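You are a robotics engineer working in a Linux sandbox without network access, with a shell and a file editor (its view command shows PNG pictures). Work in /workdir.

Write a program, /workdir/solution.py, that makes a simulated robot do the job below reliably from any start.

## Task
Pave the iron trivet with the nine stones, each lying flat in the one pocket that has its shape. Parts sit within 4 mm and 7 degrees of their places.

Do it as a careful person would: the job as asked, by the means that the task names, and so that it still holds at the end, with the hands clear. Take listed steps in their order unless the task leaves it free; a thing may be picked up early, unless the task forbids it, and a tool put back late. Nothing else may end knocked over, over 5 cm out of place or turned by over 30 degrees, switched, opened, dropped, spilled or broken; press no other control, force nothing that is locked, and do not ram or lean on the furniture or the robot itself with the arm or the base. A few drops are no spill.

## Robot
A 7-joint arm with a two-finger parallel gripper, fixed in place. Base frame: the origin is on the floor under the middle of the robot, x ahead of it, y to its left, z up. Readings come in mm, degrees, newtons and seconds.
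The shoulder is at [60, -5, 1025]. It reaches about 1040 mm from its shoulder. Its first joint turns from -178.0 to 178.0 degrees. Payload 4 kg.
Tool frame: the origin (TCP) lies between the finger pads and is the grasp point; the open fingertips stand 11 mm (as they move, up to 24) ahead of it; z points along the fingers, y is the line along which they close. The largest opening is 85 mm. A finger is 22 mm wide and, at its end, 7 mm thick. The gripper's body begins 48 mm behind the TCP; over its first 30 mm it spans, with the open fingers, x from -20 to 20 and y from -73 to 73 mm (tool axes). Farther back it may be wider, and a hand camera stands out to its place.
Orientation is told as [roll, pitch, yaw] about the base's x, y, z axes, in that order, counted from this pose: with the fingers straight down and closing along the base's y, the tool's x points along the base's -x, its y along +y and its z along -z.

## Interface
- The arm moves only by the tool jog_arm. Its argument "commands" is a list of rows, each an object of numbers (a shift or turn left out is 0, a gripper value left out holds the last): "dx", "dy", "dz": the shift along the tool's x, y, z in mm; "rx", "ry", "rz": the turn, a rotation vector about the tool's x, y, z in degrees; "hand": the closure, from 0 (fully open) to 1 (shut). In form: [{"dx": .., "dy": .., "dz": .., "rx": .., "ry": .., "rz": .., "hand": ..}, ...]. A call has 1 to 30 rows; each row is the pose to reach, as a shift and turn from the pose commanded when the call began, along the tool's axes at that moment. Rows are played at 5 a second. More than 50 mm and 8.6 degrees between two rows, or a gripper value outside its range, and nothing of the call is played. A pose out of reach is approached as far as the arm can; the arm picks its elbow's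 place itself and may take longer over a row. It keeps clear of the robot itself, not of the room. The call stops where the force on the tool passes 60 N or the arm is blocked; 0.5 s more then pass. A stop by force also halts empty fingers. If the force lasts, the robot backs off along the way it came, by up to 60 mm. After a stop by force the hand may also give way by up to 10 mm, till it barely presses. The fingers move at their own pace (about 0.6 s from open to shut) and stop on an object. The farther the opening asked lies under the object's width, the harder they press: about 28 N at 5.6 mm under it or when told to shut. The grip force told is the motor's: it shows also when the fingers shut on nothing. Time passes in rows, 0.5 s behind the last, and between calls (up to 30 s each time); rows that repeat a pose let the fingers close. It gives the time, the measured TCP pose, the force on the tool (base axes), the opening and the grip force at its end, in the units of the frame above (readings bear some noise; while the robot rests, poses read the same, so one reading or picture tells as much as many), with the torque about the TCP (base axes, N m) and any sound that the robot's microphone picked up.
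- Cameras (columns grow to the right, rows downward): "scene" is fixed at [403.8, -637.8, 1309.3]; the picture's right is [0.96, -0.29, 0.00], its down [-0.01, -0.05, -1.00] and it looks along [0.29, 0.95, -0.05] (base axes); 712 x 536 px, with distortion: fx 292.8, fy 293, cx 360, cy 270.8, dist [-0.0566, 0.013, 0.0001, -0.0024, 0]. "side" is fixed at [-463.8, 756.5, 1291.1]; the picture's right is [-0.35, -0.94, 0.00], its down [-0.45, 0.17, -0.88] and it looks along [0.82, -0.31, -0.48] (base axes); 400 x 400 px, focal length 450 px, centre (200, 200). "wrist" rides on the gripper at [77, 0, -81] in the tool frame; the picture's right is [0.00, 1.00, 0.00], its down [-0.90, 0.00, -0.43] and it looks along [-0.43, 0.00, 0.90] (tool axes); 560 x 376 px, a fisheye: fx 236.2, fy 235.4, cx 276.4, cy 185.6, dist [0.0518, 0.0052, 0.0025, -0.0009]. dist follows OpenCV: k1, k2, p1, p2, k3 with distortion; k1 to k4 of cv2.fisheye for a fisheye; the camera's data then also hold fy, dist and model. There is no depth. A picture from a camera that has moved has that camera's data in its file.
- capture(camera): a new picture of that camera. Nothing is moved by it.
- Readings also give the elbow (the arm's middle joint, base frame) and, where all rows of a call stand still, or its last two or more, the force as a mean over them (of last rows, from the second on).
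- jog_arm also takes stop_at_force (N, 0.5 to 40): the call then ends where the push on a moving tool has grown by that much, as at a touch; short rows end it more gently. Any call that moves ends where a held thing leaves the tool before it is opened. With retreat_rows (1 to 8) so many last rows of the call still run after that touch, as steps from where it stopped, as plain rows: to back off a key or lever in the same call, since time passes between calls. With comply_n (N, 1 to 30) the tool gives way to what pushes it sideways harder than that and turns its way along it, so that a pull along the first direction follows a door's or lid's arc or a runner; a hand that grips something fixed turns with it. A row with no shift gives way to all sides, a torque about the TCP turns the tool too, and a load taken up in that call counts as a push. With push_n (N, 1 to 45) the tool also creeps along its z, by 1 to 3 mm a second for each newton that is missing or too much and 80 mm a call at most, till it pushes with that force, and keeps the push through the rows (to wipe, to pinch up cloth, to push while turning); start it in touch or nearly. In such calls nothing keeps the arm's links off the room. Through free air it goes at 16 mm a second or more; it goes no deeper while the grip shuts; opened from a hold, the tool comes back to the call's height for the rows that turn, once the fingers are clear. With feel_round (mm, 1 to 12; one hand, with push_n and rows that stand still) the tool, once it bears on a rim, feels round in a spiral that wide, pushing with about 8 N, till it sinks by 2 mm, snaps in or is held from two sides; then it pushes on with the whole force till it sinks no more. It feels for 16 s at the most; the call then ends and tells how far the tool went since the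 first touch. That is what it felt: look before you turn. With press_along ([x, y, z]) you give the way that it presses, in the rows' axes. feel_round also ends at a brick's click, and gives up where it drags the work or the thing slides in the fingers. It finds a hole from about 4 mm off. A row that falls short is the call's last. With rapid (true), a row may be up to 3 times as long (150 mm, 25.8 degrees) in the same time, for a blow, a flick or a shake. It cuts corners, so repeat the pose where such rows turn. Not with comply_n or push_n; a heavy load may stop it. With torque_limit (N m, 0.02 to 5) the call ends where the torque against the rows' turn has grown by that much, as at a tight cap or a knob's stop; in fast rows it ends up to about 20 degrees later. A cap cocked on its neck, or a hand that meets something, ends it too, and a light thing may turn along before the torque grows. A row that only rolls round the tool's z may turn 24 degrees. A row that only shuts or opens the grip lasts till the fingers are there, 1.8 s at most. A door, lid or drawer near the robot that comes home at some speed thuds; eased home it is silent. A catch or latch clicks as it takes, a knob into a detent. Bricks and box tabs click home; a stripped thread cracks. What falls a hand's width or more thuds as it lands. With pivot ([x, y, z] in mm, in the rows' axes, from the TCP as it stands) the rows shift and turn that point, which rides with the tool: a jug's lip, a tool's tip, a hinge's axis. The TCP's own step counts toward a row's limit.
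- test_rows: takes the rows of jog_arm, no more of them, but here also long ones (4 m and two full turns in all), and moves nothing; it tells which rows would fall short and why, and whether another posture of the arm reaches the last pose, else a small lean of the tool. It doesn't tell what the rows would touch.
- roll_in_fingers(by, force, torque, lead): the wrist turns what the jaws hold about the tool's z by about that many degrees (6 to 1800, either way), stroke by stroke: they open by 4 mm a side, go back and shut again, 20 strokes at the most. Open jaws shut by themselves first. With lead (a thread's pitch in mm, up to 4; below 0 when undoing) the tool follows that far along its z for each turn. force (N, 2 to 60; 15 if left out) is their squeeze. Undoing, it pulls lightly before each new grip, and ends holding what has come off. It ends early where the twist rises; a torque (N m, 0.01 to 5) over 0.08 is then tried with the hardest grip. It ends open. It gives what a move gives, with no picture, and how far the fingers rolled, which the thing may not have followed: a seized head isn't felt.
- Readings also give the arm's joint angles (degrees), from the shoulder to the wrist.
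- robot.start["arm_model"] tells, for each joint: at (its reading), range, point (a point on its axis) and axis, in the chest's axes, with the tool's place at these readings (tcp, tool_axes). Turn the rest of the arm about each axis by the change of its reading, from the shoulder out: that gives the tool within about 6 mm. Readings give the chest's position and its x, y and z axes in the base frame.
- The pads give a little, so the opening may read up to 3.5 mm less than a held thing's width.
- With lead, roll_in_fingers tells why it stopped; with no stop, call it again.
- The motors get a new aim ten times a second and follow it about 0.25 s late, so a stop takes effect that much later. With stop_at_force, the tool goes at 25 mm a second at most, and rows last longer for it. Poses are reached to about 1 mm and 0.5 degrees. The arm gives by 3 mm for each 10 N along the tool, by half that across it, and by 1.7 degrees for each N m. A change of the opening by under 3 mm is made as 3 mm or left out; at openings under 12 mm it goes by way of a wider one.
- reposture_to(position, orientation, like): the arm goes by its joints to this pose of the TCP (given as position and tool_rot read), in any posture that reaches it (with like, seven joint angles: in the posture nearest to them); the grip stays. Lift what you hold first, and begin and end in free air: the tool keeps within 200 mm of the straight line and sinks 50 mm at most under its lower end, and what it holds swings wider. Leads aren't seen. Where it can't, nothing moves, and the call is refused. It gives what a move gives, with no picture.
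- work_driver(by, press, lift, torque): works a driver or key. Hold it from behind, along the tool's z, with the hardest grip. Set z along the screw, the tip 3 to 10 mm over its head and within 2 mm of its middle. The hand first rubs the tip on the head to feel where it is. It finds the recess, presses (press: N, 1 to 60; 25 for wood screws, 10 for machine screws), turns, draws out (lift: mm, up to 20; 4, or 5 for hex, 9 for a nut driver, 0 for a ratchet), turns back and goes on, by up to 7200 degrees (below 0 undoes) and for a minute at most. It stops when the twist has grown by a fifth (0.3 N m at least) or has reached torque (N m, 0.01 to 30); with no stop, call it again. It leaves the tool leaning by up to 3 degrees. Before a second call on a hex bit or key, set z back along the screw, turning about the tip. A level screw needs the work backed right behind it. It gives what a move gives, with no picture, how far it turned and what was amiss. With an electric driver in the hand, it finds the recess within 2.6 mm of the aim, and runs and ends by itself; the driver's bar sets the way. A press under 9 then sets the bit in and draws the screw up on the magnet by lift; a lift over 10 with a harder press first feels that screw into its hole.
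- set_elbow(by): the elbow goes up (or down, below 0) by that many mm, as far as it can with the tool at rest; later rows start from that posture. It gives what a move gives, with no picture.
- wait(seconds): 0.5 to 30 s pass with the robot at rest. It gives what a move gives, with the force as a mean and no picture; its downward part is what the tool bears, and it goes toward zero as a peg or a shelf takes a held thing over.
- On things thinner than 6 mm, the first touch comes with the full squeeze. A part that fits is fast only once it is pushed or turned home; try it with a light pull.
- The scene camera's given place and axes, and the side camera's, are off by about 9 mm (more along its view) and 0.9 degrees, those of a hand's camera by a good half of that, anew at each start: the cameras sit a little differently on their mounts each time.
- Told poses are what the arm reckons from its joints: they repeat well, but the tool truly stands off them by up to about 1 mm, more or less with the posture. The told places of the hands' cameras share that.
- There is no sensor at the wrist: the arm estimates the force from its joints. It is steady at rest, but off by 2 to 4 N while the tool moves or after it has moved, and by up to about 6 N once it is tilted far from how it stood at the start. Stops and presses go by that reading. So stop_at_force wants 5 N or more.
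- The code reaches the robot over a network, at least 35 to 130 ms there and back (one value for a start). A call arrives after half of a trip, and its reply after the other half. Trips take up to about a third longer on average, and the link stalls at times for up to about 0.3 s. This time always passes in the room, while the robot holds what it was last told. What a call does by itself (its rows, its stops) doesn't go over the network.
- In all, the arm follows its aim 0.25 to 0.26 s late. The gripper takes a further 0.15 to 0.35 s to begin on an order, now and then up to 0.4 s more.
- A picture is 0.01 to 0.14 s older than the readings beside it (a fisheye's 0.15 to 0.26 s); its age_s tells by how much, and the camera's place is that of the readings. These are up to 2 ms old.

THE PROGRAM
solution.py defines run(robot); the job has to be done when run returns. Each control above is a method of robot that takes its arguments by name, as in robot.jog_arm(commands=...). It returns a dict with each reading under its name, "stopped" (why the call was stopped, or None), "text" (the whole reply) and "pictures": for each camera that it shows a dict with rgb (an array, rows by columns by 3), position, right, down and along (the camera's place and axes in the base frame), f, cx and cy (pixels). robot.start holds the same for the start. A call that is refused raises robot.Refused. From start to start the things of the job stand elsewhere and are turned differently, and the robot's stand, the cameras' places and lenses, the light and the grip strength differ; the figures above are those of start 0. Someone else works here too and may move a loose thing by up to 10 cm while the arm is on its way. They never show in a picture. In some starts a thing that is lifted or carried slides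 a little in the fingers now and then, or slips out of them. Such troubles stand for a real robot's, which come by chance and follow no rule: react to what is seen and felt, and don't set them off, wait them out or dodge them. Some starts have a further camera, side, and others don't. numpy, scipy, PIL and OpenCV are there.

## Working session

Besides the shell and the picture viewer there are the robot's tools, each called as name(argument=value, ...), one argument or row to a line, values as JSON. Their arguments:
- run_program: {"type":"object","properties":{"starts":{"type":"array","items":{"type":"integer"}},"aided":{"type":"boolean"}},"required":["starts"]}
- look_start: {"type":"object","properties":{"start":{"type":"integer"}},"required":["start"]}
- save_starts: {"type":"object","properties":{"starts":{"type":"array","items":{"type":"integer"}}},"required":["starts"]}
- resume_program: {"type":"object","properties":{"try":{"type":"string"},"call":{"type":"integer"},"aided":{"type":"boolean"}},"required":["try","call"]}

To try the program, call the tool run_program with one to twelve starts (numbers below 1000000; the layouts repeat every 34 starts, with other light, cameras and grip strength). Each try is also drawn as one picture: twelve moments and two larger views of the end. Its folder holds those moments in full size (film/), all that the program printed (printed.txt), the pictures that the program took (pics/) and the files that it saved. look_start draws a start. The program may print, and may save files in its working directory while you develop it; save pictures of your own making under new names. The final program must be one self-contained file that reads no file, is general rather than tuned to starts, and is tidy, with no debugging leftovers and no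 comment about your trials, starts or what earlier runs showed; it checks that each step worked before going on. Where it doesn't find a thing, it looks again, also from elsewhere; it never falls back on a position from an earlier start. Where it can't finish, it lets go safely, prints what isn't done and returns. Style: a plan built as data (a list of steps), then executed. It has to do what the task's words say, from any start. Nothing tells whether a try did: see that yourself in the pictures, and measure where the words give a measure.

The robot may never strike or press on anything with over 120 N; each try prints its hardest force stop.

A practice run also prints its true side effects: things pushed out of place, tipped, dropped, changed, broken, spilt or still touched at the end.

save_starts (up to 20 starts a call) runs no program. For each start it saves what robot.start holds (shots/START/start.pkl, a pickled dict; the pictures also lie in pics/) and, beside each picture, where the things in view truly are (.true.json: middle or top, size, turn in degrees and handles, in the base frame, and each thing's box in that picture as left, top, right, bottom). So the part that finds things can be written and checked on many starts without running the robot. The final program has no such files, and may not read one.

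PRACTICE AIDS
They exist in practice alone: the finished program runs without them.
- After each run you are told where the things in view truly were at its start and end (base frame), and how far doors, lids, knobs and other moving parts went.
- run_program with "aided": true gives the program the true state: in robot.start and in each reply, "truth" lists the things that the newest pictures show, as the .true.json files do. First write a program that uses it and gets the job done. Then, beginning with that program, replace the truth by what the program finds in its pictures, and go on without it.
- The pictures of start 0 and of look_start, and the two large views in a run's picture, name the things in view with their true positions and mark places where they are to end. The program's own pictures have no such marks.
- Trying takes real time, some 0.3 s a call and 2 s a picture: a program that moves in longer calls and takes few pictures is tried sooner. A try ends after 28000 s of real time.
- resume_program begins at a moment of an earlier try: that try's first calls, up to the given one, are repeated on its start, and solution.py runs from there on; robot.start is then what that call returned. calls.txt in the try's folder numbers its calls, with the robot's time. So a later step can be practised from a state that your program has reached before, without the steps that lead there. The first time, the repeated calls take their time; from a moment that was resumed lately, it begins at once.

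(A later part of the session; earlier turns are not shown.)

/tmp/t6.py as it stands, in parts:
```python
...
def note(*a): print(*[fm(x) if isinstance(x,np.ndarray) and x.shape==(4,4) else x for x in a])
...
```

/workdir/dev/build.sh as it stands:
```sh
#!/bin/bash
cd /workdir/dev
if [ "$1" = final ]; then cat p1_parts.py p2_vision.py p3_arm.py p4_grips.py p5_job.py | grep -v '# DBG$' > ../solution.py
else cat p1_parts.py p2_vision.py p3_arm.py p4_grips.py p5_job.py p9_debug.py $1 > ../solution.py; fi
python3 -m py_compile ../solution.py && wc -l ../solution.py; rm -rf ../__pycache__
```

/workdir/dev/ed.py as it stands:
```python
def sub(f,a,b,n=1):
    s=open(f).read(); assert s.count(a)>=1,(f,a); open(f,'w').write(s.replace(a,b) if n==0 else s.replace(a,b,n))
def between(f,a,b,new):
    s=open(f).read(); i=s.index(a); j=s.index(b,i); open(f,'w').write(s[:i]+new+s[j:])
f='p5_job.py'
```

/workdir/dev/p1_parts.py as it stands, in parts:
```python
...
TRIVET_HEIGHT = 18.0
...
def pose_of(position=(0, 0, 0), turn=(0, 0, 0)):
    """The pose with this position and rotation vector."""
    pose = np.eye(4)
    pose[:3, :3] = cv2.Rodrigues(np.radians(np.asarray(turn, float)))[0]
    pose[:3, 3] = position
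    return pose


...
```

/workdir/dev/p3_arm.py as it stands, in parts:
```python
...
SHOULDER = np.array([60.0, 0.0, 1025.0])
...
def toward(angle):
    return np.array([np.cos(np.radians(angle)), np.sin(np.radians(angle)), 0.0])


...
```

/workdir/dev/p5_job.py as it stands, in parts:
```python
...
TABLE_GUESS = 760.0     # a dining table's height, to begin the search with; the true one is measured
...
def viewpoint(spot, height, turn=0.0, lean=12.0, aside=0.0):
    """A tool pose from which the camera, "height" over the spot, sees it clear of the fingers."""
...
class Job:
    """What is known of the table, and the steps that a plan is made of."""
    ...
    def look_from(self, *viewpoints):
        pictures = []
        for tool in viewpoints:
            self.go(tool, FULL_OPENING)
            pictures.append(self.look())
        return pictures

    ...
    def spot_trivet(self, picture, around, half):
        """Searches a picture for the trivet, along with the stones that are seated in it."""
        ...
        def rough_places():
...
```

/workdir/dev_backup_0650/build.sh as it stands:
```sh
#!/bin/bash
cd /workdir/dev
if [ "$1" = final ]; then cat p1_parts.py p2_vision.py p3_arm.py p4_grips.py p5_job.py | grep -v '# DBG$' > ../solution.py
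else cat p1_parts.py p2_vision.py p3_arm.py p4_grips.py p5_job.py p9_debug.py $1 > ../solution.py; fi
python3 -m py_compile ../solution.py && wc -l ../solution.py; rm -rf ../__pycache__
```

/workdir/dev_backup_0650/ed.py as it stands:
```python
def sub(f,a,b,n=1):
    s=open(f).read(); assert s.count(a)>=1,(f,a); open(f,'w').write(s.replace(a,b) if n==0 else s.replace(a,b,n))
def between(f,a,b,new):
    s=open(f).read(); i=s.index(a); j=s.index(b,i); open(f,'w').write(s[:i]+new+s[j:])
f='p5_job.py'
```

run_program(
  starts=[44,45,46,47,48,49],
  aided=true,
)

```text
start 44: the program ran to its end; ended at 873 s after 458 calls; force stops 0; side effects: none; picture: runs/017_start44/film.png
truly, at the start (base frame, mm): iron trivet middle [434.0, 449.0, 769.0], turned -49.0 degrees; beige stone middle [324.0, 646.0, 775.0], turned 2.0 degrees; grey stone middle [249.0, 573.0, 775.0], turned 101.0 degrees; brown stone middle [220.0, 667.0, 775.0], turned 109.0 degrees; brown stone middle [122.0, 698.0, 775.0], turned 0.0 degrees; beige stone middle [187.0, 773.0, 775.0], turned 1.0 degrees; grey stone middle [642.0, 155.0, 775.0], turned -79.0 degrees; grey stone middle [563.0, 248.0, 775.0], turned 177.0 degrees; brown stone middle [642.0, 308.0, 775.0], turned 51.0 degrees; beige stone middle [721.0, 220.0, 775.0], turned 111.0 degrees; walnut stone tray middle [221.0, 671.0, 766.0], turned -44.0 degrees
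truly, at the end (base frame, mm): iron trivet middle [434.0, 449.0, 769.0], turned -49.0 degrees; beige stone middle [353.0, 465.0, 779.0], turned -49.0 degrees; grey stone middle [376.0, 412.0, 779.0], turned -49.0 degrees; brown stone middle [427.0, 368.0, 779.0], turned -49.0 degrees; brown stone middle [405.0, 495.0, 779.0], turned -49.0 degrees; beige stone middle [420.0, 450.0, 779.0], turned -49.0 degrees; grey stone middle [472.0, 407.0, 779.0], turned -49.0 degrees; grey stone middle [436.0, 531.0, 779.0], turned -50.0 degrees; brown stone middle [473.0, 496.0, 779.0], turned -49.0 degrees; beige stone middle [518.0, 449.0, 779.0], turned -49.0 degrees; beech stone tray middle [643.0, 234.0, 766.0], turned -49.0 degrees; lighter safety catch middle [624.0, 590.0, 789.0], slid to 0.0 (shut 0.0, open 14.0); walnut stone tray middle [222.0, 671.0, 766.0], turned -44.0 degrees; long candle lighter middle [652.0, 649.0, 772.0], turned -25.0 degrees; sunset slide middle [725.0, 378.0, 761.0], turned -38.0 degrees; lighter button middle [642.0, 628.0, 789.0], slid to -0.0 (shut 0.0, open 3.0)
truly, parts that move: lighter safety catch slides from 0 (shut) to 14 (open) mm: 0 at the start, 0 to 0 on the way, 0 at the end; lighter button slides from 0 (shut) to 3 (open) mm: -0 at the start, -0 to -0 on the way, -0 at the end; test key slides from 0 (shut) to 3 (open) mm: -0 at the start, -0 to -0 on the way, -0 at the end
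brown shield: the stone slipped out of the fingers
brown shield: the stone slipped out of the fingers
beige corner: the stone slipped out of the fingers
grey corner: the stone slipped out of the fingers
grey corner: the stone slipped out of the fingers
grey corner: the stone lies otherwise than it seemed to
beige long: the stone is not where it was
beige long: the stone slipped out of the fingers
beige centre: the stone slipped out of the fingers
beige centre: the stone slipped out of the fingers
grey block: the stone slipped out of the fingers
grey block: the stone slipped out of the fingers
grey block: the stone lies otherwise than it seemed to
grey trapezium: the stone slipped out of the fingers
grey trapezium: the stone slipped out of the fingers
All nine stones lie in their pockets.

start 45: the program ran to its end; ended at 504 s after 302 calls; force stops 0; side effects: none; picture: runs/017_start45/film.png
truly, at the start (base frame, mm): iron trivet middle [426.0, 406.0, 769.0], turned -44.0 degrees; beige stone middle [305.0, 624.0, 775.0], turned -4.0 degrees; grey stone middle [222.0, 560.0, 775.0], turned 94.0 degrees; brown stone middle [204.0, 657.0, 775.0], turned 102.0 degrees; brown stone middle [110.0, 699.0, 775.0], turned -7.0 degrees; beige stone middle [184.0, 766.0, 775.0], turned -6.0 degrees; grey stone middle [619.0, 148.0, 775.0], turned -75.0 degrees; grey stone middle [532.0, 235.0, 775.0], turned -179.0 degrees; brown stone middle [606.0, 301.0, 775.0], turned 56.0 degrees; beige stone middle [692.0, 219.0, 775.0], turned 116.0 degrees; beech stone tray middle [614.0, 227.0, 766.0], turned -45.0 degrees
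truly, at the end (base frame, mm): iron trivet middle [426.0, 406.0, 769.0], turned -44.0 degrees; beige stone middle [344.0, 416.0, 779.0], turned -44.0 degrees; grey stone middle [373.0, 365.0, 779.0], turned -44.0 degrees; brown stone middle [427.0, 326.0, 779.0], turned -44.0 degrees; brown stone middle [392.0, 450.0, 779.0], turned -43.0 degrees; beige stone middle [412.0, 407.0, 779.0], turned -44.0 degrees; grey stone middle [468.0, 368.0, 779.0], turned -44.0 degrees; grey stone middle [420.0, 489.0, 779.0], turned -44.0 degrees; brown stone middle [462.0, 456.0, 779.0], turned -44.0 degrees; beige stone middle [510.0, 414.0, 779.0], turned -44.0 degrees; beech stone tray middle [614.0, 227.0, 766.0], turned -45.0 degrees; lighter safety catch middle [624.0, 590.0, 789.0], slid to 0.0 (shut 0.0, open 14.0); walnut stone tray middle [207.0, 660.0, 766.0], turned -50.0 degrees; sunset slide middle [725.0, 378.0, 761.0], turned -38.0 degrees; long candle lighter middle [652.0, 649.0, 772.0], turned -25.0 degrees; lighter button middle [642.0, 628.0, 789.0], slid to -0.0 (shut 0.0, open 3.0)
truly, parts that move: lighter safety catch slides from 0 (shut) to 14 (open) mm: 0 at the start, 0 to 0 on the way, 0 at the end; lighter button slides from 0 (shut) to 3 (open) mm: -0 at the start, -0 to -0 on the way, -0 at the end; test key slides from 0 (shut) to 3 (open) mm: -0 at the start, -0 to -0 on the way, -0 at the end
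beige long: the stone slipped out of the fingers
beige long: the stone slipped out of the fingers
beige centre: the stone slipped out of the fingers
beige centre: the stone slipped out of the fingers
grey corner: the stone slipped out of the fingers
beige corner: the stone slipped out of the fingers
beige corner: the stone slipped out of the fingers
All nine stones lie in their pockets.

start 46: the program ran to its end; ended at 503 s after 285 calls; force stops 0; side effects: none; picture: runs/017_start46/film.png
truly, at the start (base frame, mm): iron trivet middle [475.0, 325.0, 769.0], turned -36.0 degrees; beige stone middle [371.0, 508.0, 775.0], turned 8.0 degrees; grey stone middle [304.0, 428.0, 775.0], turned 107.0 degrees; brown stone middle [266.0, 519.0, 775.0], turned 114.0 degrees; brown stone middle [165.0, 540.0, 775.0], turned 5.0 degrees; beige stone middle [223.0, 621.0, 775.0], turned 6.0 degrees; grey stone middle [702.0, 6.0, 775.0], turned -79.0 degrees; grey stone middle [621.0, 98.0, 775.0], turned 177.0 degrees; brown stone middle [699.0, 159.0, 775.0], turned 52.0 degrees; beige stone middle [779.0, 72.0, 775.0], turned 112.0 degrees; walnut stone tray middle [267.0, 524.0, 766.0], turned -38.0 degrees; yellow duster middle [396.0, 693.0, 763.0], its own corners [[488.0, 709.0, 761.0], [483.0, 713.0, 763.0], [482.0, 709.0, 764.0], [483.0, 704.0, 766.0]], 27% lying open
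truly, at the end (base frame, mm): iron trivet middle [475.0, 325.0, 769.0], turned -36.0 degrees; beige stone middle [391.0, 323.0, 779.0], turned -36.0 degrees; grey stone middle [426.0, 277.0, 779.0], turned -36.0 degrees; brown stone middle [485.0, 245.0, 779.0], turned -35.0 degrees; brown stone middle [437.0, 363.0, 779.0], turned -37.0 degrees; beige stone middle [460.0, 324.0, 779.0], turned -36.0 degrees; grey stone middle [521.0, 293.0, 779.0], turned -36.0 degrees; grey stone middle [458.0, 406.0, 779.0], turned -37.0 degrees; brown stone middle [503.0, 378.0, 779.0], turned -36.0 degrees; beige stone middle [557.0, 343.0, 779.0], turned -37.0 degrees; walnut stone tray middle [267.0, 524.0, 766.0], turned -38.0 degrees; lighter safety catch middle [660.0, 484.0, 789.0], slid to 0.0 (shut 0.0, open 14.0); long candle lighter middle [687.0, 543.0, 772.0], turned -25.0 degrees; beech stone tray middle [702.0, 84.0, 766.0], turned -48.0 degrees; sunset slide middle [760.0, 272.0, 761.0], turned -38.0 degrees; lighter button middle [677.0, 522.0, 789.0], slid to -0.0 (shut 0.0, open 3.0)
truly, parts that move: test key slides from 0 (shut) to 3 (open) mm: -0 at the start, -0 to -0 on the way, -0 at the end; lighter safety catch slides from 0 (shut) to 14 (open) mm: 0 at the start, 0 to 0 on the way, 0 at the end; lighter button slides from 0 (shut) to 3 (open) mm: -0 at the start, -0 to -0 on the way, -0 at the end
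grey corner: the stone slipped out of the fingers
grey corner: the stone slipped out of the fingers
brown wedge: the stone slipped out of the fingers
beige long: the stone slipped out of the fingers
beige long: the stone slipped out of the fingers
grey trapezium: the stone slipped out of the fingers
beige centre: the stone slipped out of the fingers
grey block: the stone slipped out of the fingers
grey block: the stone slipped out of the fingers
All nine stones lie in their pockets.

start 47: the program ran to its end; ended at 705 s after 383 calls; force stops 0; side effects: none; picture: runs/017_start47/film.png
truly, at the start (base frame, mm): iron trivet middle [306.0, 384.0, 769.0], turned -45.0 degrees; beige stone middle [207.0, 618.0, 775.0], turned 0.0 degrees; grey stone middle [130.0, 547.0, 775.0], turned 99.0 degrees; brown stone middle [104.0, 642.0, 775.0], turned 107.0 degrees; brown stone middle [7.0, 676.0, 775.0], turned -2.0 degrees; beige stone middle [74.0, 749.0, 775.0], turned -1.0 degrees; grey stone middle [555.0, 83.0, 775.0], turned -82.0 degrees; grey stone middle [481.0, 180.0, 775.0], turned 174.0 degrees; brown stone middle [563.0, 236.0, 775.0], turned 48.0 degrees; beige stone middle [637.0, 144.0, 775.0], turned 108.0 degrees; walnut stone tray middle [106.0, 647.0, 766.0], turned -46.0 degrees; lighter safety catch middle [518.0, 555.0, 789.0], slid to 0.0 (shut 0.0, open 14.0)
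truly, at the end (base frame, mm): iron trivet middle [306.0, 384.0, 769.0], turned -45.0 degrees; beige stone middle [224.0, 396.0, 779.0], turned -45.0 degrees; grey stone middle [250.0, 344.0, 779.0], turned -45.0 degrees; brown stone middle [304.0, 303.0, 779.0], turned -45.0 degrees; brown stone middle [273.0, 429.0, 779.0], turned -45.0 degrees; beige stone middle [291.0, 385.0, 779.0], turned -45.0 degrees; grey stone middle [346.0, 345.0, 779.0], turned -45.0 degrees; grey stone middle [302.0, 466.0, 779.0], turned -45.0 degrees; brown stone middle [342.0, 432.0, 779.0], turned -46.0 degrees; beige stone middle [389.0, 390.0, 779.0], turned -46.0 degrees; beech stone tray middle [560.0, 161.0, 766.0], turned -52.0 degrees; lighter safety catch middle [518.0, 555.0, 789.0], slid to 0.0 (shut 0.0, open 14.0); sunset slide middle [619.0, 343.0, 761.0], turned -38.0 degrees; long candle lighter middle [545.0, 613.0, 772.0], turned -25.0 degrees; walnut stone tray middle [106.0, 647.0, 766.0], turned -46.0 degrees; lighter button middle [536.0, 593.0, 789.0], slid to -0.0 (shut 0.0, open 3.0)
truly, parts that move: lighter safety catch slides from 0 (shut) to 14 (open) mm: 0 at the start, 0 to 0 on the way, 0 at the end; lighter button slides from 0 (shut) to 3 (open) mm: -0 at the start, -0 to -0 on the way, -0 at the end; test key slides from 0 (shut) to 3 (open) mm: -0 at the start, -0 to -0 on the way, -0 at the end
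brown shield: the stone slipped out of the fingers
brown shield: the stone slipped out of the fingers
beige corner: the stone slipped out of the fingers
beige corner: the stone slipped out of the fingers
brown wedge: the stone slipped out of the fingers
brown wedge: the stone slipped out of the fingers
grey corner: the stone slipped out of the fingers
grey corner: the stone slipped out of the fingers
beige long: the stone slipped out of the fingers
beige centre: the stone slipped out of the fingers
All nine stones lie in their pockets.

start 48: the program ran to its end; ended at 722 s after 418 calls; force stops 0; side effects: none; picture: runs/017_start48/film.png
truly, at the start (base frame, mm): iron trivet middle [427.0, 360.0, 769.0], turned -33.0 degrees; beige stone middle [299.0, 550.0, 775.0], turned -1.0 degrees; grey stone middle [220.0, 482.0, 775.0], turned 98.0 degrees; brown stone middle [196.0, 577.0, 775.0], turned 105.0 degrees; brown stone middle [100.0, 614.0, 775.0], turned -4.0 degrees; beige stone middle [169.0, 685.0, 775.0], turned -3.0 degrees; grey stone middle [627.0, 83.0, 775.0], turned -82.0 degrees; grey stone middle [552.0, 180.0, 775.0], turned 174.0 degrees; brown stone middle [634.0, 236.0, 775.0], turned 49.0 degrees; beige stone middle [709.0, 144.0, 775.0], turned 109.0 degrees
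truly, at the end (base frame, mm): iron trivet middle [427.0, 360.0, 769.0], turned -33.0 degrees; beige stone middle [344.0, 354.0, 779.0], turned -33.0 degrees; grey stone middle [382.0, 309.0, 779.0], turned -33.0 degrees; brown stone middle [442.0, 281.0, 779.0], turned -32.0 degrees; brown stone middle [385.0, 397.0, 779.0], turned -33.0 degrees; beige stone middle [413.0, 357.0, 779.0], turned -33.0 degrees; grey stone middle [475.0, 331.0, 779.0], turned -33.0 degrees; grey stone middle [405.0, 441.0, 779.0], turned -34.0 degrees; brown stone middle [452.0, 415.0, 779.0], turned -33.0 degrees; beige stone middle [507.0, 383.0, 779.0], turned -33.0 degrees; beech stone tray middle [632.0, 161.0, 766.0], turned -52.0 degrees; lighter safety catch middle [624.0, 520.0, 789.0], slid to 0.0 (shut 0.0, open 14.0); walnut stone tray middle [197.0, 582.0, 766.0], turned -47.0 degrees; long candle lighter middle [652.0, 578.0, 772.0], turned -25.0 degrees; sunset slide middle [725.0, 308.0, 761.0], turned -38.0 degrees; lighter button middle [642.0, 558.0, 789.0], slid to -0.0 (shut 0.0, open 3.0)
truly, parts that move: lighter safety catch slides from 0 (shut) to 14 (open) mm: 0 at the start, 0 to 0 on the way, 0 at the end; lighter button slides from 0 (shut) to 3 (open) mm: -0 at the start, -0 to -0 on the way, -0 at the end; test key slides from 0 (shut) to 3 (open) mm: -0 at the start, -0 to -0 on the way, -0 at the end
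brown shield: the stone slipped out of the fingers
brown shield: the stone slipped out of the fingers
beige corner: the stone slipped out of the fingers
beige corner: the stone slipped out of the fingers
brown wedge: the stone slipped out of the fingers
beige long: the stone slipped out of the fingers
beige long: the stone slipped out of the fingers
beige centre: the stone slipped out of the fingers
beige centre: the stone slipped out of the fingers
beige centre: the stone slipped out of the fingers
beige centre: the stone slipped out of the fingers
brown corner: the stone slipped out of the fingers
brown corner: the stone slipped out of the fingers
All nine stones lie in their pockets.

start 49: the program ran to its end; ended at 561 s after 319 calls; force stops 0; side effects: none; picture: runs/017_start49/film.png
truly, at the start (base frame, mm): iron trivet middle [365.0, 377.0, 769.0], turned -40.0 degrees; beige stone middle [266.0, 533.0, 775.0], turned 0.0 degrees; grey stone middle [188.0, 463.0, 775.0], turned 98.0 degrees; brown stone middle [163.0, 559.0, 775.0], turned 106.0 degrees; brown stone middle [66.0, 594.0, 775.0], turned -3.0 degrees; beige stone middle [135.0, 666.0, 775.0], turned -2.0 degrees; grey stone middle [616.0, 52.0, 775.0], turned -72.0 degrees; grey stone middle [525.0, 134.0, 775.0], turned -176.0 degrees; brown stone middle [596.0, 204.0, 775.0], turned 58.0 degrees; beige stone middle [686.0, 126.0, 775.0], turned 119.0 degrees; walnut stone tray middle [165.0, 563.0, 766.0], turned -47.0 degrees
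truly, at the end (base frame, mm): iron trivet middle [365.0, 377.0, 769.0], turned -40.0 degrees; beige stone middle [282.0, 380.0, 779.0], turned -40.0 degrees; grey stone middle [315.0, 331.0, 779.0], turned -39.0 degrees; brown stone middle [372.0, 296.0, 779.0], turned -39.0 degrees; brown stone middle [328.0, 418.0, 779.0], turned -40.0 degrees; beige stone middle [350.0, 376.0, 779.0], turned -40.0 degrees; grey stone middle [409.0, 342.0, 779.0], turned -39.0 degrees; grey stone middle [352.0, 459.0, 779.0], turned -41.0 degrees; brown stone middle [396.0, 427.0, 779.0], turned -39.0 degrees; beige stone middle [448.0, 390.0, 779.0], turned -38.0 degrees; walnut stone tray middle [165.0, 563.0, 766.0], turned -47.0 degrees; lighter safety catch middle [554.0, 520.0, 789.0], slid to 0.0 (shut 0.0, open 14.0); long candle lighter middle [581.0, 578.0, 772.0], turned -25.0 degrees; sunset slide middle [654.0, 308.0, 761.0], turned -38.0 degrees; lighter button middle [571.0, 558.0, 789.0], slid to -0.0 (shut 0.0, open 3.0); beech stone tray middle [607.0, 129.0, 766.0], turned -42.0 degrees
truly, parts that move: test key slides from 0 (shut) to 3 (open) mm: -0 at the start, -0 to -0 on the way, -0 at the end; lighter safety catch slides from 0 (shut) to 14 (open) mm: 0 at the start, 0 to 0 on the way, 0 at the end; lighter button slides from 0 (shut) to 3 (open) mm: -0 at the start, -0 to -0 on the way, -0 at the end
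grey corner: the stone slipped out of the fingers
beige long: the stone is not where it was
beige long: the stone slipped out of the fingers
beige corner: the stone slipped out of the fingers
grey trapezium: the stone slipped out of the fingers
grey block: the stone slipped out of the fingers
grey block: the stone slipped out of the fingers
All nine stones lie in their pockets.
```

```bash
cd /workdir/dev; python3 flips.py 17 | cut -c1-1500 | grep -o "\[[^]]*\]\|=====.*\|t\(9[0-9]\|8[0-9]\|1[0-9][0-9]\) " | tr '\n' ' ' | sed 's/=====/\n/g'; echo; grep -h "3 views" -B3 ../runs/017*/notes.txt | grep "before pick" | cut -c1-110
cat > /tmp/e.py <<'E'
exec(open('/workdir/dev/ed.py').read())
between(f,'''            for turn in (0, 30, -30, 60, -60):
                spot = SHOULDER''','''        for place in rough_places():''','''            for rises, turn in itertools.product(((0,), (45, -45, 90, -90)), (0, 30, -30, 60, -60)):
                spot = SHOULDER + 600 * toward(np.clip(side + turn, -60, 95))
                spot[2] = self.table + TRIVET_HEIGHT
                picture, = self.look_from(viewpoint(spot, 380))
                for rise in rises:
                    seen = self.spot_trivet(picture, spot + (0, 0, rise), 480)
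                    if seen is not None:
                        yield seen[:3, 3]

''')
E
python3 /tmp/e.py
cat > x_moved.py <<'E'

import random
_carry, _pick, _run2 = Job.carry, Job.pick, run
_done = set()
def _shift(about, most=100, turn=25):
    a = random.uniform(0, 360)
    return pose_of(about + random.uniform(0.5, 1) * most * toward(a), (0, 0, random.uniform(-turn, turn))) @ pose_of(-about)
def _dcarry(self, stone):
    n = len(self.seated)
    if n in (0, 4, 8) and n not in _done:
        _done.add(n)
        self.trivet = _shift(self.trivet[:3, 3], 80) @ self.trivet
        note("  ! test moved trivet", self.trivet)
    _carry(self, stone)
def _dpick(self, stone, grip):
    n = len(self.seated)
    if n == 2 and n not in _done:
        _done.add(n)
        at = self.loose[stone][:3, 3]
        move = _shift(at, 70, 15)
        for other, pose in list(self.loose.items()):
            if np.linalg.norm(pose[:3, 3] - at) < 230:
                self.loose[other] = move @ pose
                self.last_seen[other] = self.loose[other][:3, 3]
        note("  ! test moved tray", move)
    _pick(self, stone, grip)
Job.carry, Job.pick = _dcarry, _dpick
def run(robot):
    global TABLE_GUESS
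    random.seed(int(sum(robot.start["position"]) * 10))
    TABLE_GUESS += random.choice((-70, 60))
    note("! table guess", TABLE_GUESS)
    _run2(robot)
E
./build.sh x_moved.py
```

```text
 017_start44 [grey corner: the stone slipped out of the fingers] [grey corner: the stone lies otherwise than it seemed to] [beige long: the stone is not where it was] [grey block: the stone slipped out of the fingers] [grey block: the stone lies otherwise than it seemed to] [All nine stones lie in their pockets.] 
 017_start45 [All nine stones lie in their pockets.] 
 017_start46 [All nine stones lie in their pockets.] 
 017_start47 [All nine stones lie in their pockets.] 
 017_start48 [beige corner: the stone slipped out of the fingers] [beige centre: the stone slipped out of the fingers] [beige centre: the stone slipped out of the fingers] [All nine stones lie in their pockets.] 
 017_start49 [beige long: the stone is not where it was] [beige long: the stone slipped out of the fingers] [grey block: the stone slipped out of the fingers] [All nine stones lie in their pockets.] 
  before pick <1.09 -0.19 -2.07 | 0.05 -1.78 -0.73> 0.91 1.06 71.27
  ! before pick, 3 views <0.07 -0.13 -0.20 | 0.50 -0.48 -0.24> 0.87 1.12 71.27
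  before pick <2.09 -2.47 3.61 | 17.01 10.92 -2.34> 0.90 1.00 69.46
  ! before pick, 3 views <2.21 -2.66 3.80 | 18.32 11.21 -2.65> 0.89 1.18 69.46
  before pick <0.91 -0.69 4.08 | -4.10 6.75 -0.45> 0.95 1.14 76.19
  ! before pick, 3 views <0.95 0.15 5.10 | -3.32 6.67 -0.39> 0.88 1.14 76.19
  before pick <2.40 0.20 -3.03 | -0.00 0.00 -1.03> 0.70 1.17 71.27
  ! before pick, 3 views <0.16 -0.48 -0.06 | -0.00 0.00 -0.42> 0.73 1.17 71.27
  before pick <-0.18 -0.90 -0.87 | 2.08 0.65 -1.10> 0.97 1.05 71.27
  ! before pick, 3 views <0.04 -0.63 -0.07 | 1.64 -0.50 -0.30> 0.83 1.05 71.27
  before pick <-1.33 0.11 -1.95 | -0.68 1.94 0.24> 0.95 1.13 65.27
  ! before pick, 3 views <0.09 -0.04 0.50 | -0.66 0.34 0.29> 0.85 1.13 65.27
  before pick <-0.10 0.11 -0.57 | 0.08 -2.61 -0.64> 0.94 1.05 80.89
  ! before pick, 3 views <0.08 -0.12 0.42 | 0.00 0.46 -0.19> 0.90 1.22 80.89
1669 ../solution.py
```

run_program(
  starts=[50,51,52,73],
  aided=true,
)

```text
start 50: the program ran to its end; ended at 420 s after 242 calls; force stops 0; side effects: none; picture: runs/018_start50/film.png
truly, at the start (base frame, mm): iron trivet middle [344.0, 423.0, 769.0], turned -46.0 degrees; beige stone middle [226.0, 564.0, 775.0], turned -3.0 degrees; grey stone middle [144.0, 498.0, 775.0], turned 96.0 degrees; brown stone middle [124.0, 595.0, 775.0], turned 103.0 degrees; brown stone middle [29.0, 635.0, 775.0], turned -6.0 degrees; beige stone middle [101.0, 704.0, 775.0], turned -5.0 degrees; grey stone middle [545.0, 97.0, 775.0], turned -78.0 degrees; grey stone middle [464.0, 188.0, 775.0], turned 178.0 degrees; brown stone middle [542.0, 250.0, 775.0], turned 52.0 degrees; beige stone middle [622.0, 163.0, 775.0], turned 112.0 degrees; walnut stone tray middle [126.0,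 599.0, 766.0], turned -49.0 degrees; yellow duster middle [255.0, 764.0, 763.0], its own corners [[347.0, 779.0, 761.0], [342.0, 784.0, 763.0], [340.0, 780.0, 764.0], [341.0, 775.0, 766.0]], 27% lying open
truly, at the end (base frame, mm): iron trivet middle [344.0, 423.0, 769.0], turned -46.0 degrees; beige stone middle [262.0, 435.0, 779.0], turned -46.0 degrees; grey stone middle [289.0, 383.0, 779.0], turned -46.0 degrees; brown stone middle [342.0, 343.0, 779.0], turned -46.0 degrees; brown stone middle [312.0, 468.0, 779.0], turned -46.0 degrees; beige stone middle [329.0, 424.0, 779.0], turned -46.0 degrees; grey stone middle [384.0, 384.0, 779.0], turned -46.0 degrees; grey stone middle [340.0, 506.0, 779.0], turned -47.0 degrees; brown stone middle [381.0, 471.0, 779.0], turned -46.0 degrees; beige stone middle [427.0, 428.0, 779.0], turned -46.0 degrees; lighter safety catch middle [518.0, 555.0, 789.0], slid to 0.0 (shut 0.0, open 14.0); walnut stone tray middle [126.0, 599.0, 766.0], turned -49.0 degrees; beech stone tray middle [545.0, 175.0, 766.0], turned -48.0 degrees; long candle lighter middle [545.0, 613.0, 772.0], turned -25.0 degrees; sunset slide middle [619.0, 343.0, 761.0], turned -38.0 degrees; lighter button middle [536.0, 593.0, 789.0], slid to -0.0 (shut 0.0, open 3.0)
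truly, parts that move: lighter safety catch slides from 0 (shut) to 14 (open) mm: 0 at the start, 0 to 0 on the way, 0 at the end; lighter button slides from 0 (shut) to 3 (open) mm: -0 at the start, -0 to -0 on the way, -0 at the end; test key slides from 0 (shut) to 3 (open) mm: -0 at the start, -0 to -0 on the way, -0 at the end
brown wedge: the stone is not where it was
beige long: the stone is not where it was
All nine stones lie in their pockets.

start 51: the program ran to its end; ended at 481 s after 263 calls; force stops 0; side effects: none; picture: runs/018_start51/film.png
truly, at the start (base frame, mm): iron trivet middle [355.0, 467.0, 769.0], turned -48.0 degrees; beige stone middle [227.0, 599.0, 775.0], turned 5.0 degrees; grey stone middle [156.0, 522.0, 775.0], turned 104.0 degrees; brown stone middle [122.0, 614.0, 775.0], turned 112.0 degrees; brown stone middle [22.0, 640.0, 775.0], turned 3.0 degrees; beige stone middle [83.0, 719.0, 775.0], turned 4.0 degrees; grey stone middle [490.0, 143.0, 775.0], turned -76.0 degrees; grey stone middle [405.0, 231.0, 775.0], turned -180.0 degrees; brown stone middle [481.0, 296.0, 775.0], turned 55.0 degrees; beige stone middle [565.0, 213.0, 775.0], turned 115.0 degrees; beech stone tray middle [487.0, 221.0, 766.0], turned -46.0 degrees; sunset slide middle [583.0, 378.0, 761.0], turned -38.0 degrees; meadow slide middle [629.0, 332.0, 761.0], turned -45.0 degrees; lighter safety catch middle [483.0, 590.0, 789.0], slid to 0.0 (shut 0.0, open 14.0); snow slide middle [629.0, 424.0, 761.0], turned -24.0 degrees; long candle lighter middle [510.0, 649.0, 772.0], turned -25.0 degrees
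truly, at the end (base frame, mm): iron trivet middle [355.0, 467.0, 769.0], turned -48.0 degrees; beige stone middle [274.0, 482.0, 779.0], turned -48.0 degrees; grey stone middle [298.0, 430.0, 779.0], turned -48.0 degrees; brown stone middle [350.0, 386.0, 779.0], turned -48.0 degrees; brown stone middle [324.0, 513.0, 779.0], turned -48.0 degrees; beige stone middle [340.0, 469.0, 779.0], turned -48.0 degrees; grey stone middle [394.0, 426.0, 779.0], turned -48.0 degrees; grey stone middle [355.0, 551.0, 779.0], turned -48.0 degrees; brown stone middle [393.0, 513.0, 779.0], turned -48.0 degrees; beige stone middle [438.0, 469.0, 779.0], turned -48.0 degrees; lighter safety catch middle [483.0, 590.0, 789.0], slid to 0.0 (shut 0.0, open 14.0); beech stone tray middle [487.0, 221.0, 766.0], turned -46.0 degrees; long candle lighter middle [510.0, 649.0, 772.0], turned -25.0 degrees; sunset slide middle [583.0, 378.0, 761.0], turned -38.0 degrees; lighter button middle [501.0, 628.0, 789.0], slid to -0.0 (shut 0.0, open 3.0); walnut stone tray middle [123.0, 619.0, 766.0], turned -41.0 degrees
truly, parts that move: lighter safety catch slides from 0 (shut) to 14 (open) mm: 0 at the start, 0 to 0 on the way, 0 at the end; lighter button slides from 0 (shut) to 3 (open) mm: -0 at the start, -0 to -0 on the way, -0 at the end; viewer switch turns from 0 (shut) to 44 (open) degrees: -0 at the start, -0 to -0 on the way, -0 at the end; test key slides from 0 (shut) to 3 (open) mm: -0 at the start, -0 to -0 on the way, -0 at the end
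brown wedge: the stone is not where it was
brown wedge: the stone slipped out of the fingers
beige long: the stone is not where it was
All nine stones lie in their pockets.

start 52: the program ran to its end; ended at 442 s after 246 calls; force stops 0; side effects: none; picture: runs/018_start52/film.png
truly, at the start (base frame, mm): iron trivet middle [454.0, 448.0, 769.0], turned 138.0 degrees; beige stone middle [322.0, 617.0, 775.0], turned 5.0 degrees; grey stone middle [251.0, 540.0, 775.0], turned 104.0 degrees; brown stone middle [217.0, 633.0, 775.0], turned 111.0 degrees; brown stone middle [117.0, 659.0, 775.0], turned 2.0 degrees; beige stone middle [179.0, 737.0, 775.0], turned 3.0 degrees; grey stone middle [662.0, 138.0, 775.0], turned -71.0 degrees; grey stone middle [571.0, 219.0, 775.0], turned -175.0 degrees; brown stone middle [641.0, 290.0, 775.0], turned 59.0 degrees; beige stone middle [731.0, 214.0, 775.0], turned 119.0 degrees; beech stone tray middle [653.0, 216.0, 766.0], turned -41.0 degrees
truly, at the end (base frame, mm): iron trivet middle [454.0, 448.0, 769.0], turned 138.0 degrees; beige stone middle [537.0, 442.0, 779.0], turned 138.0 degrees; grey stone middle [507.0, 492.0, 779.0], turned 138.0 degrees; brown stone middle [452.0, 529.0, 779.0], turned 138.0 degrees; brown stone middle [489.0, 405.0, 779.0], turned 138.0 degrees; beige stone middle [467.0, 450.0, 779.0], turned 138.0 degrees; grey stone middle [411.0, 485.0, 779.0], turned 138.0 degrees; grey stone middle [462.0, 365.0, 779.0], turned 138.0 degrees; brown stone middle [421.0, 397.0, 779.0], turned 138.0 degrees; beige stone middle [369.0, 438.0, 779.0], turned 138.0 degrees; lighter safety catch middle [624.0, 590.0, 789.0], slid to 0.0 (shut 0.0, open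 14.0); beech stone tray middle [653.0, 216.0, 766.0], turned -41.0 degrees; walnut stone tray middle [218.0, 638.0, 766.0], turned -41.0 degrees; long candle lighter middle [652.0, 649.0, 772.0], turned -25.0 degrees; sunset slide middle [725.0, 378.0, 761.0], turned -38.0 degrees; lighter button middle [642.0, 628.0, 789.0], slid to -0.0 (shut 0.0, open 3.0)
truly, parts that move: lighter safety catch slides from 0 (shut) to 14 (open) mm: 0 at the start, 0 to 0 on the way, 0 at the end; lighter button slides from 0 (shut) to 3 (open) mm: -0 at the start, -0 to -0 on the way, -0 at the end; test key slides from 0 (shut) to 3 (open) mm: -0 at the start, -0 to -0 on the way, -0 at the end
brown wedge: the stone is not where it was
beige long: the stone is not where it was
All nine stones lie in their pockets.

start 73: the program ran to its end; ended at 445 s after 255 calls; force stops 0; side effects: none; picture: runs/018_start73/film.png
truly, at the start (base frame, mm): iron trivet middle [666.0, 7.0, 769.0], turned -102.0 degrees; beige stone middle [674.0, 223.0, 775.0], turned -46.0 degrees; grey stone middle [569.0, 231.0, 775.0], turned 52.0 degrees; brown stone middle [621.0, 315.0, 775.0], turned 60.0 degrees; brown stone middle [579.0, 410.0, 775.0], turned -49.0 degrees; beige stone middle [678.0, 410.0, 775.0], turned -48.0 degrees; grey stone middle [561.0, -388.0, 775.0], turned -115.0 degrees; grey stone middle [551.0, -266.0, 775.0], turned 141.0 degrees; brown stone middle [650.0, -263.0, 775.0], turned 16.0 degrees; beige stone middle [663.0, -381.0, 775.0], turned 76.0 degrees; beech stone tray middle [608.0, -325.0, 766.0], turned -84.0 degrees
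truly, at the end (base frame, mm): iron trivet middle [666.0, 7.0, 769.0], turned -102.0 degrees; beige stone middle [630.0, 82.0, 779.0], turned -102.0 degrees; grey stone middle [602.0, 31.0, 779.0], turned -102.0 degrees; brown stone middle [598.0, -36.0, 779.0], turned -101.0 degrees; brown stone middle [685.0, 59.0, 779.0], turned -102.0 degrees; beige stone middle [658.0, 20.0, 779.0], turned -102.0 degrees; grey stone middle [656.0, -48.0, 779.0], turned -102.0 degrees; grey stone middle [733.0, 57.0, 779.0], turned -102.0 degrees; brown stone middle [726.0, 4.0, 779.0], turned -102.0 degrees; beige stone middle [717.0, -59.0, 779.0], turned -102.0 degrees; lighter safety catch middle [859.0, -24.0, 789.0], slid to 0.0 (shut 0.0, open 14.0); long candle lighter middle [919.0, -2.0, 772.0], turned -70.0 degrees; lighter button middle [898.0, -9.0, 789.0], slid to -0.0 (shut 0.0, open 3.0); walnut stone tray middle [625.0, 317.0, 766.0], turned -93.0 degrees; sunset slide middle [780.0, -245.0, 761.0], turned -83.0 degrees; beech stone tray middle [608.0, -325.0, 766.0], turned -84.0 degrees
truly, parts that move: lighter safety catch slides from 0 (shut) to 14 (open) mm: 0 at the start, 0 to 0 on the way, 0 at the end; lighter button slides from 0 (shut) to 3 (open) mm: -0 at the start, -0 to -0 on the way, -0 at the end; test key slides from 0 (shut) to 3 (open) mm: -0 at the start, -0 to -0 on the way, -0 at the end
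brown wedge: the stone is not where it was
beige long: the stone is not where it was
All nine stones lie in their pockets.
```

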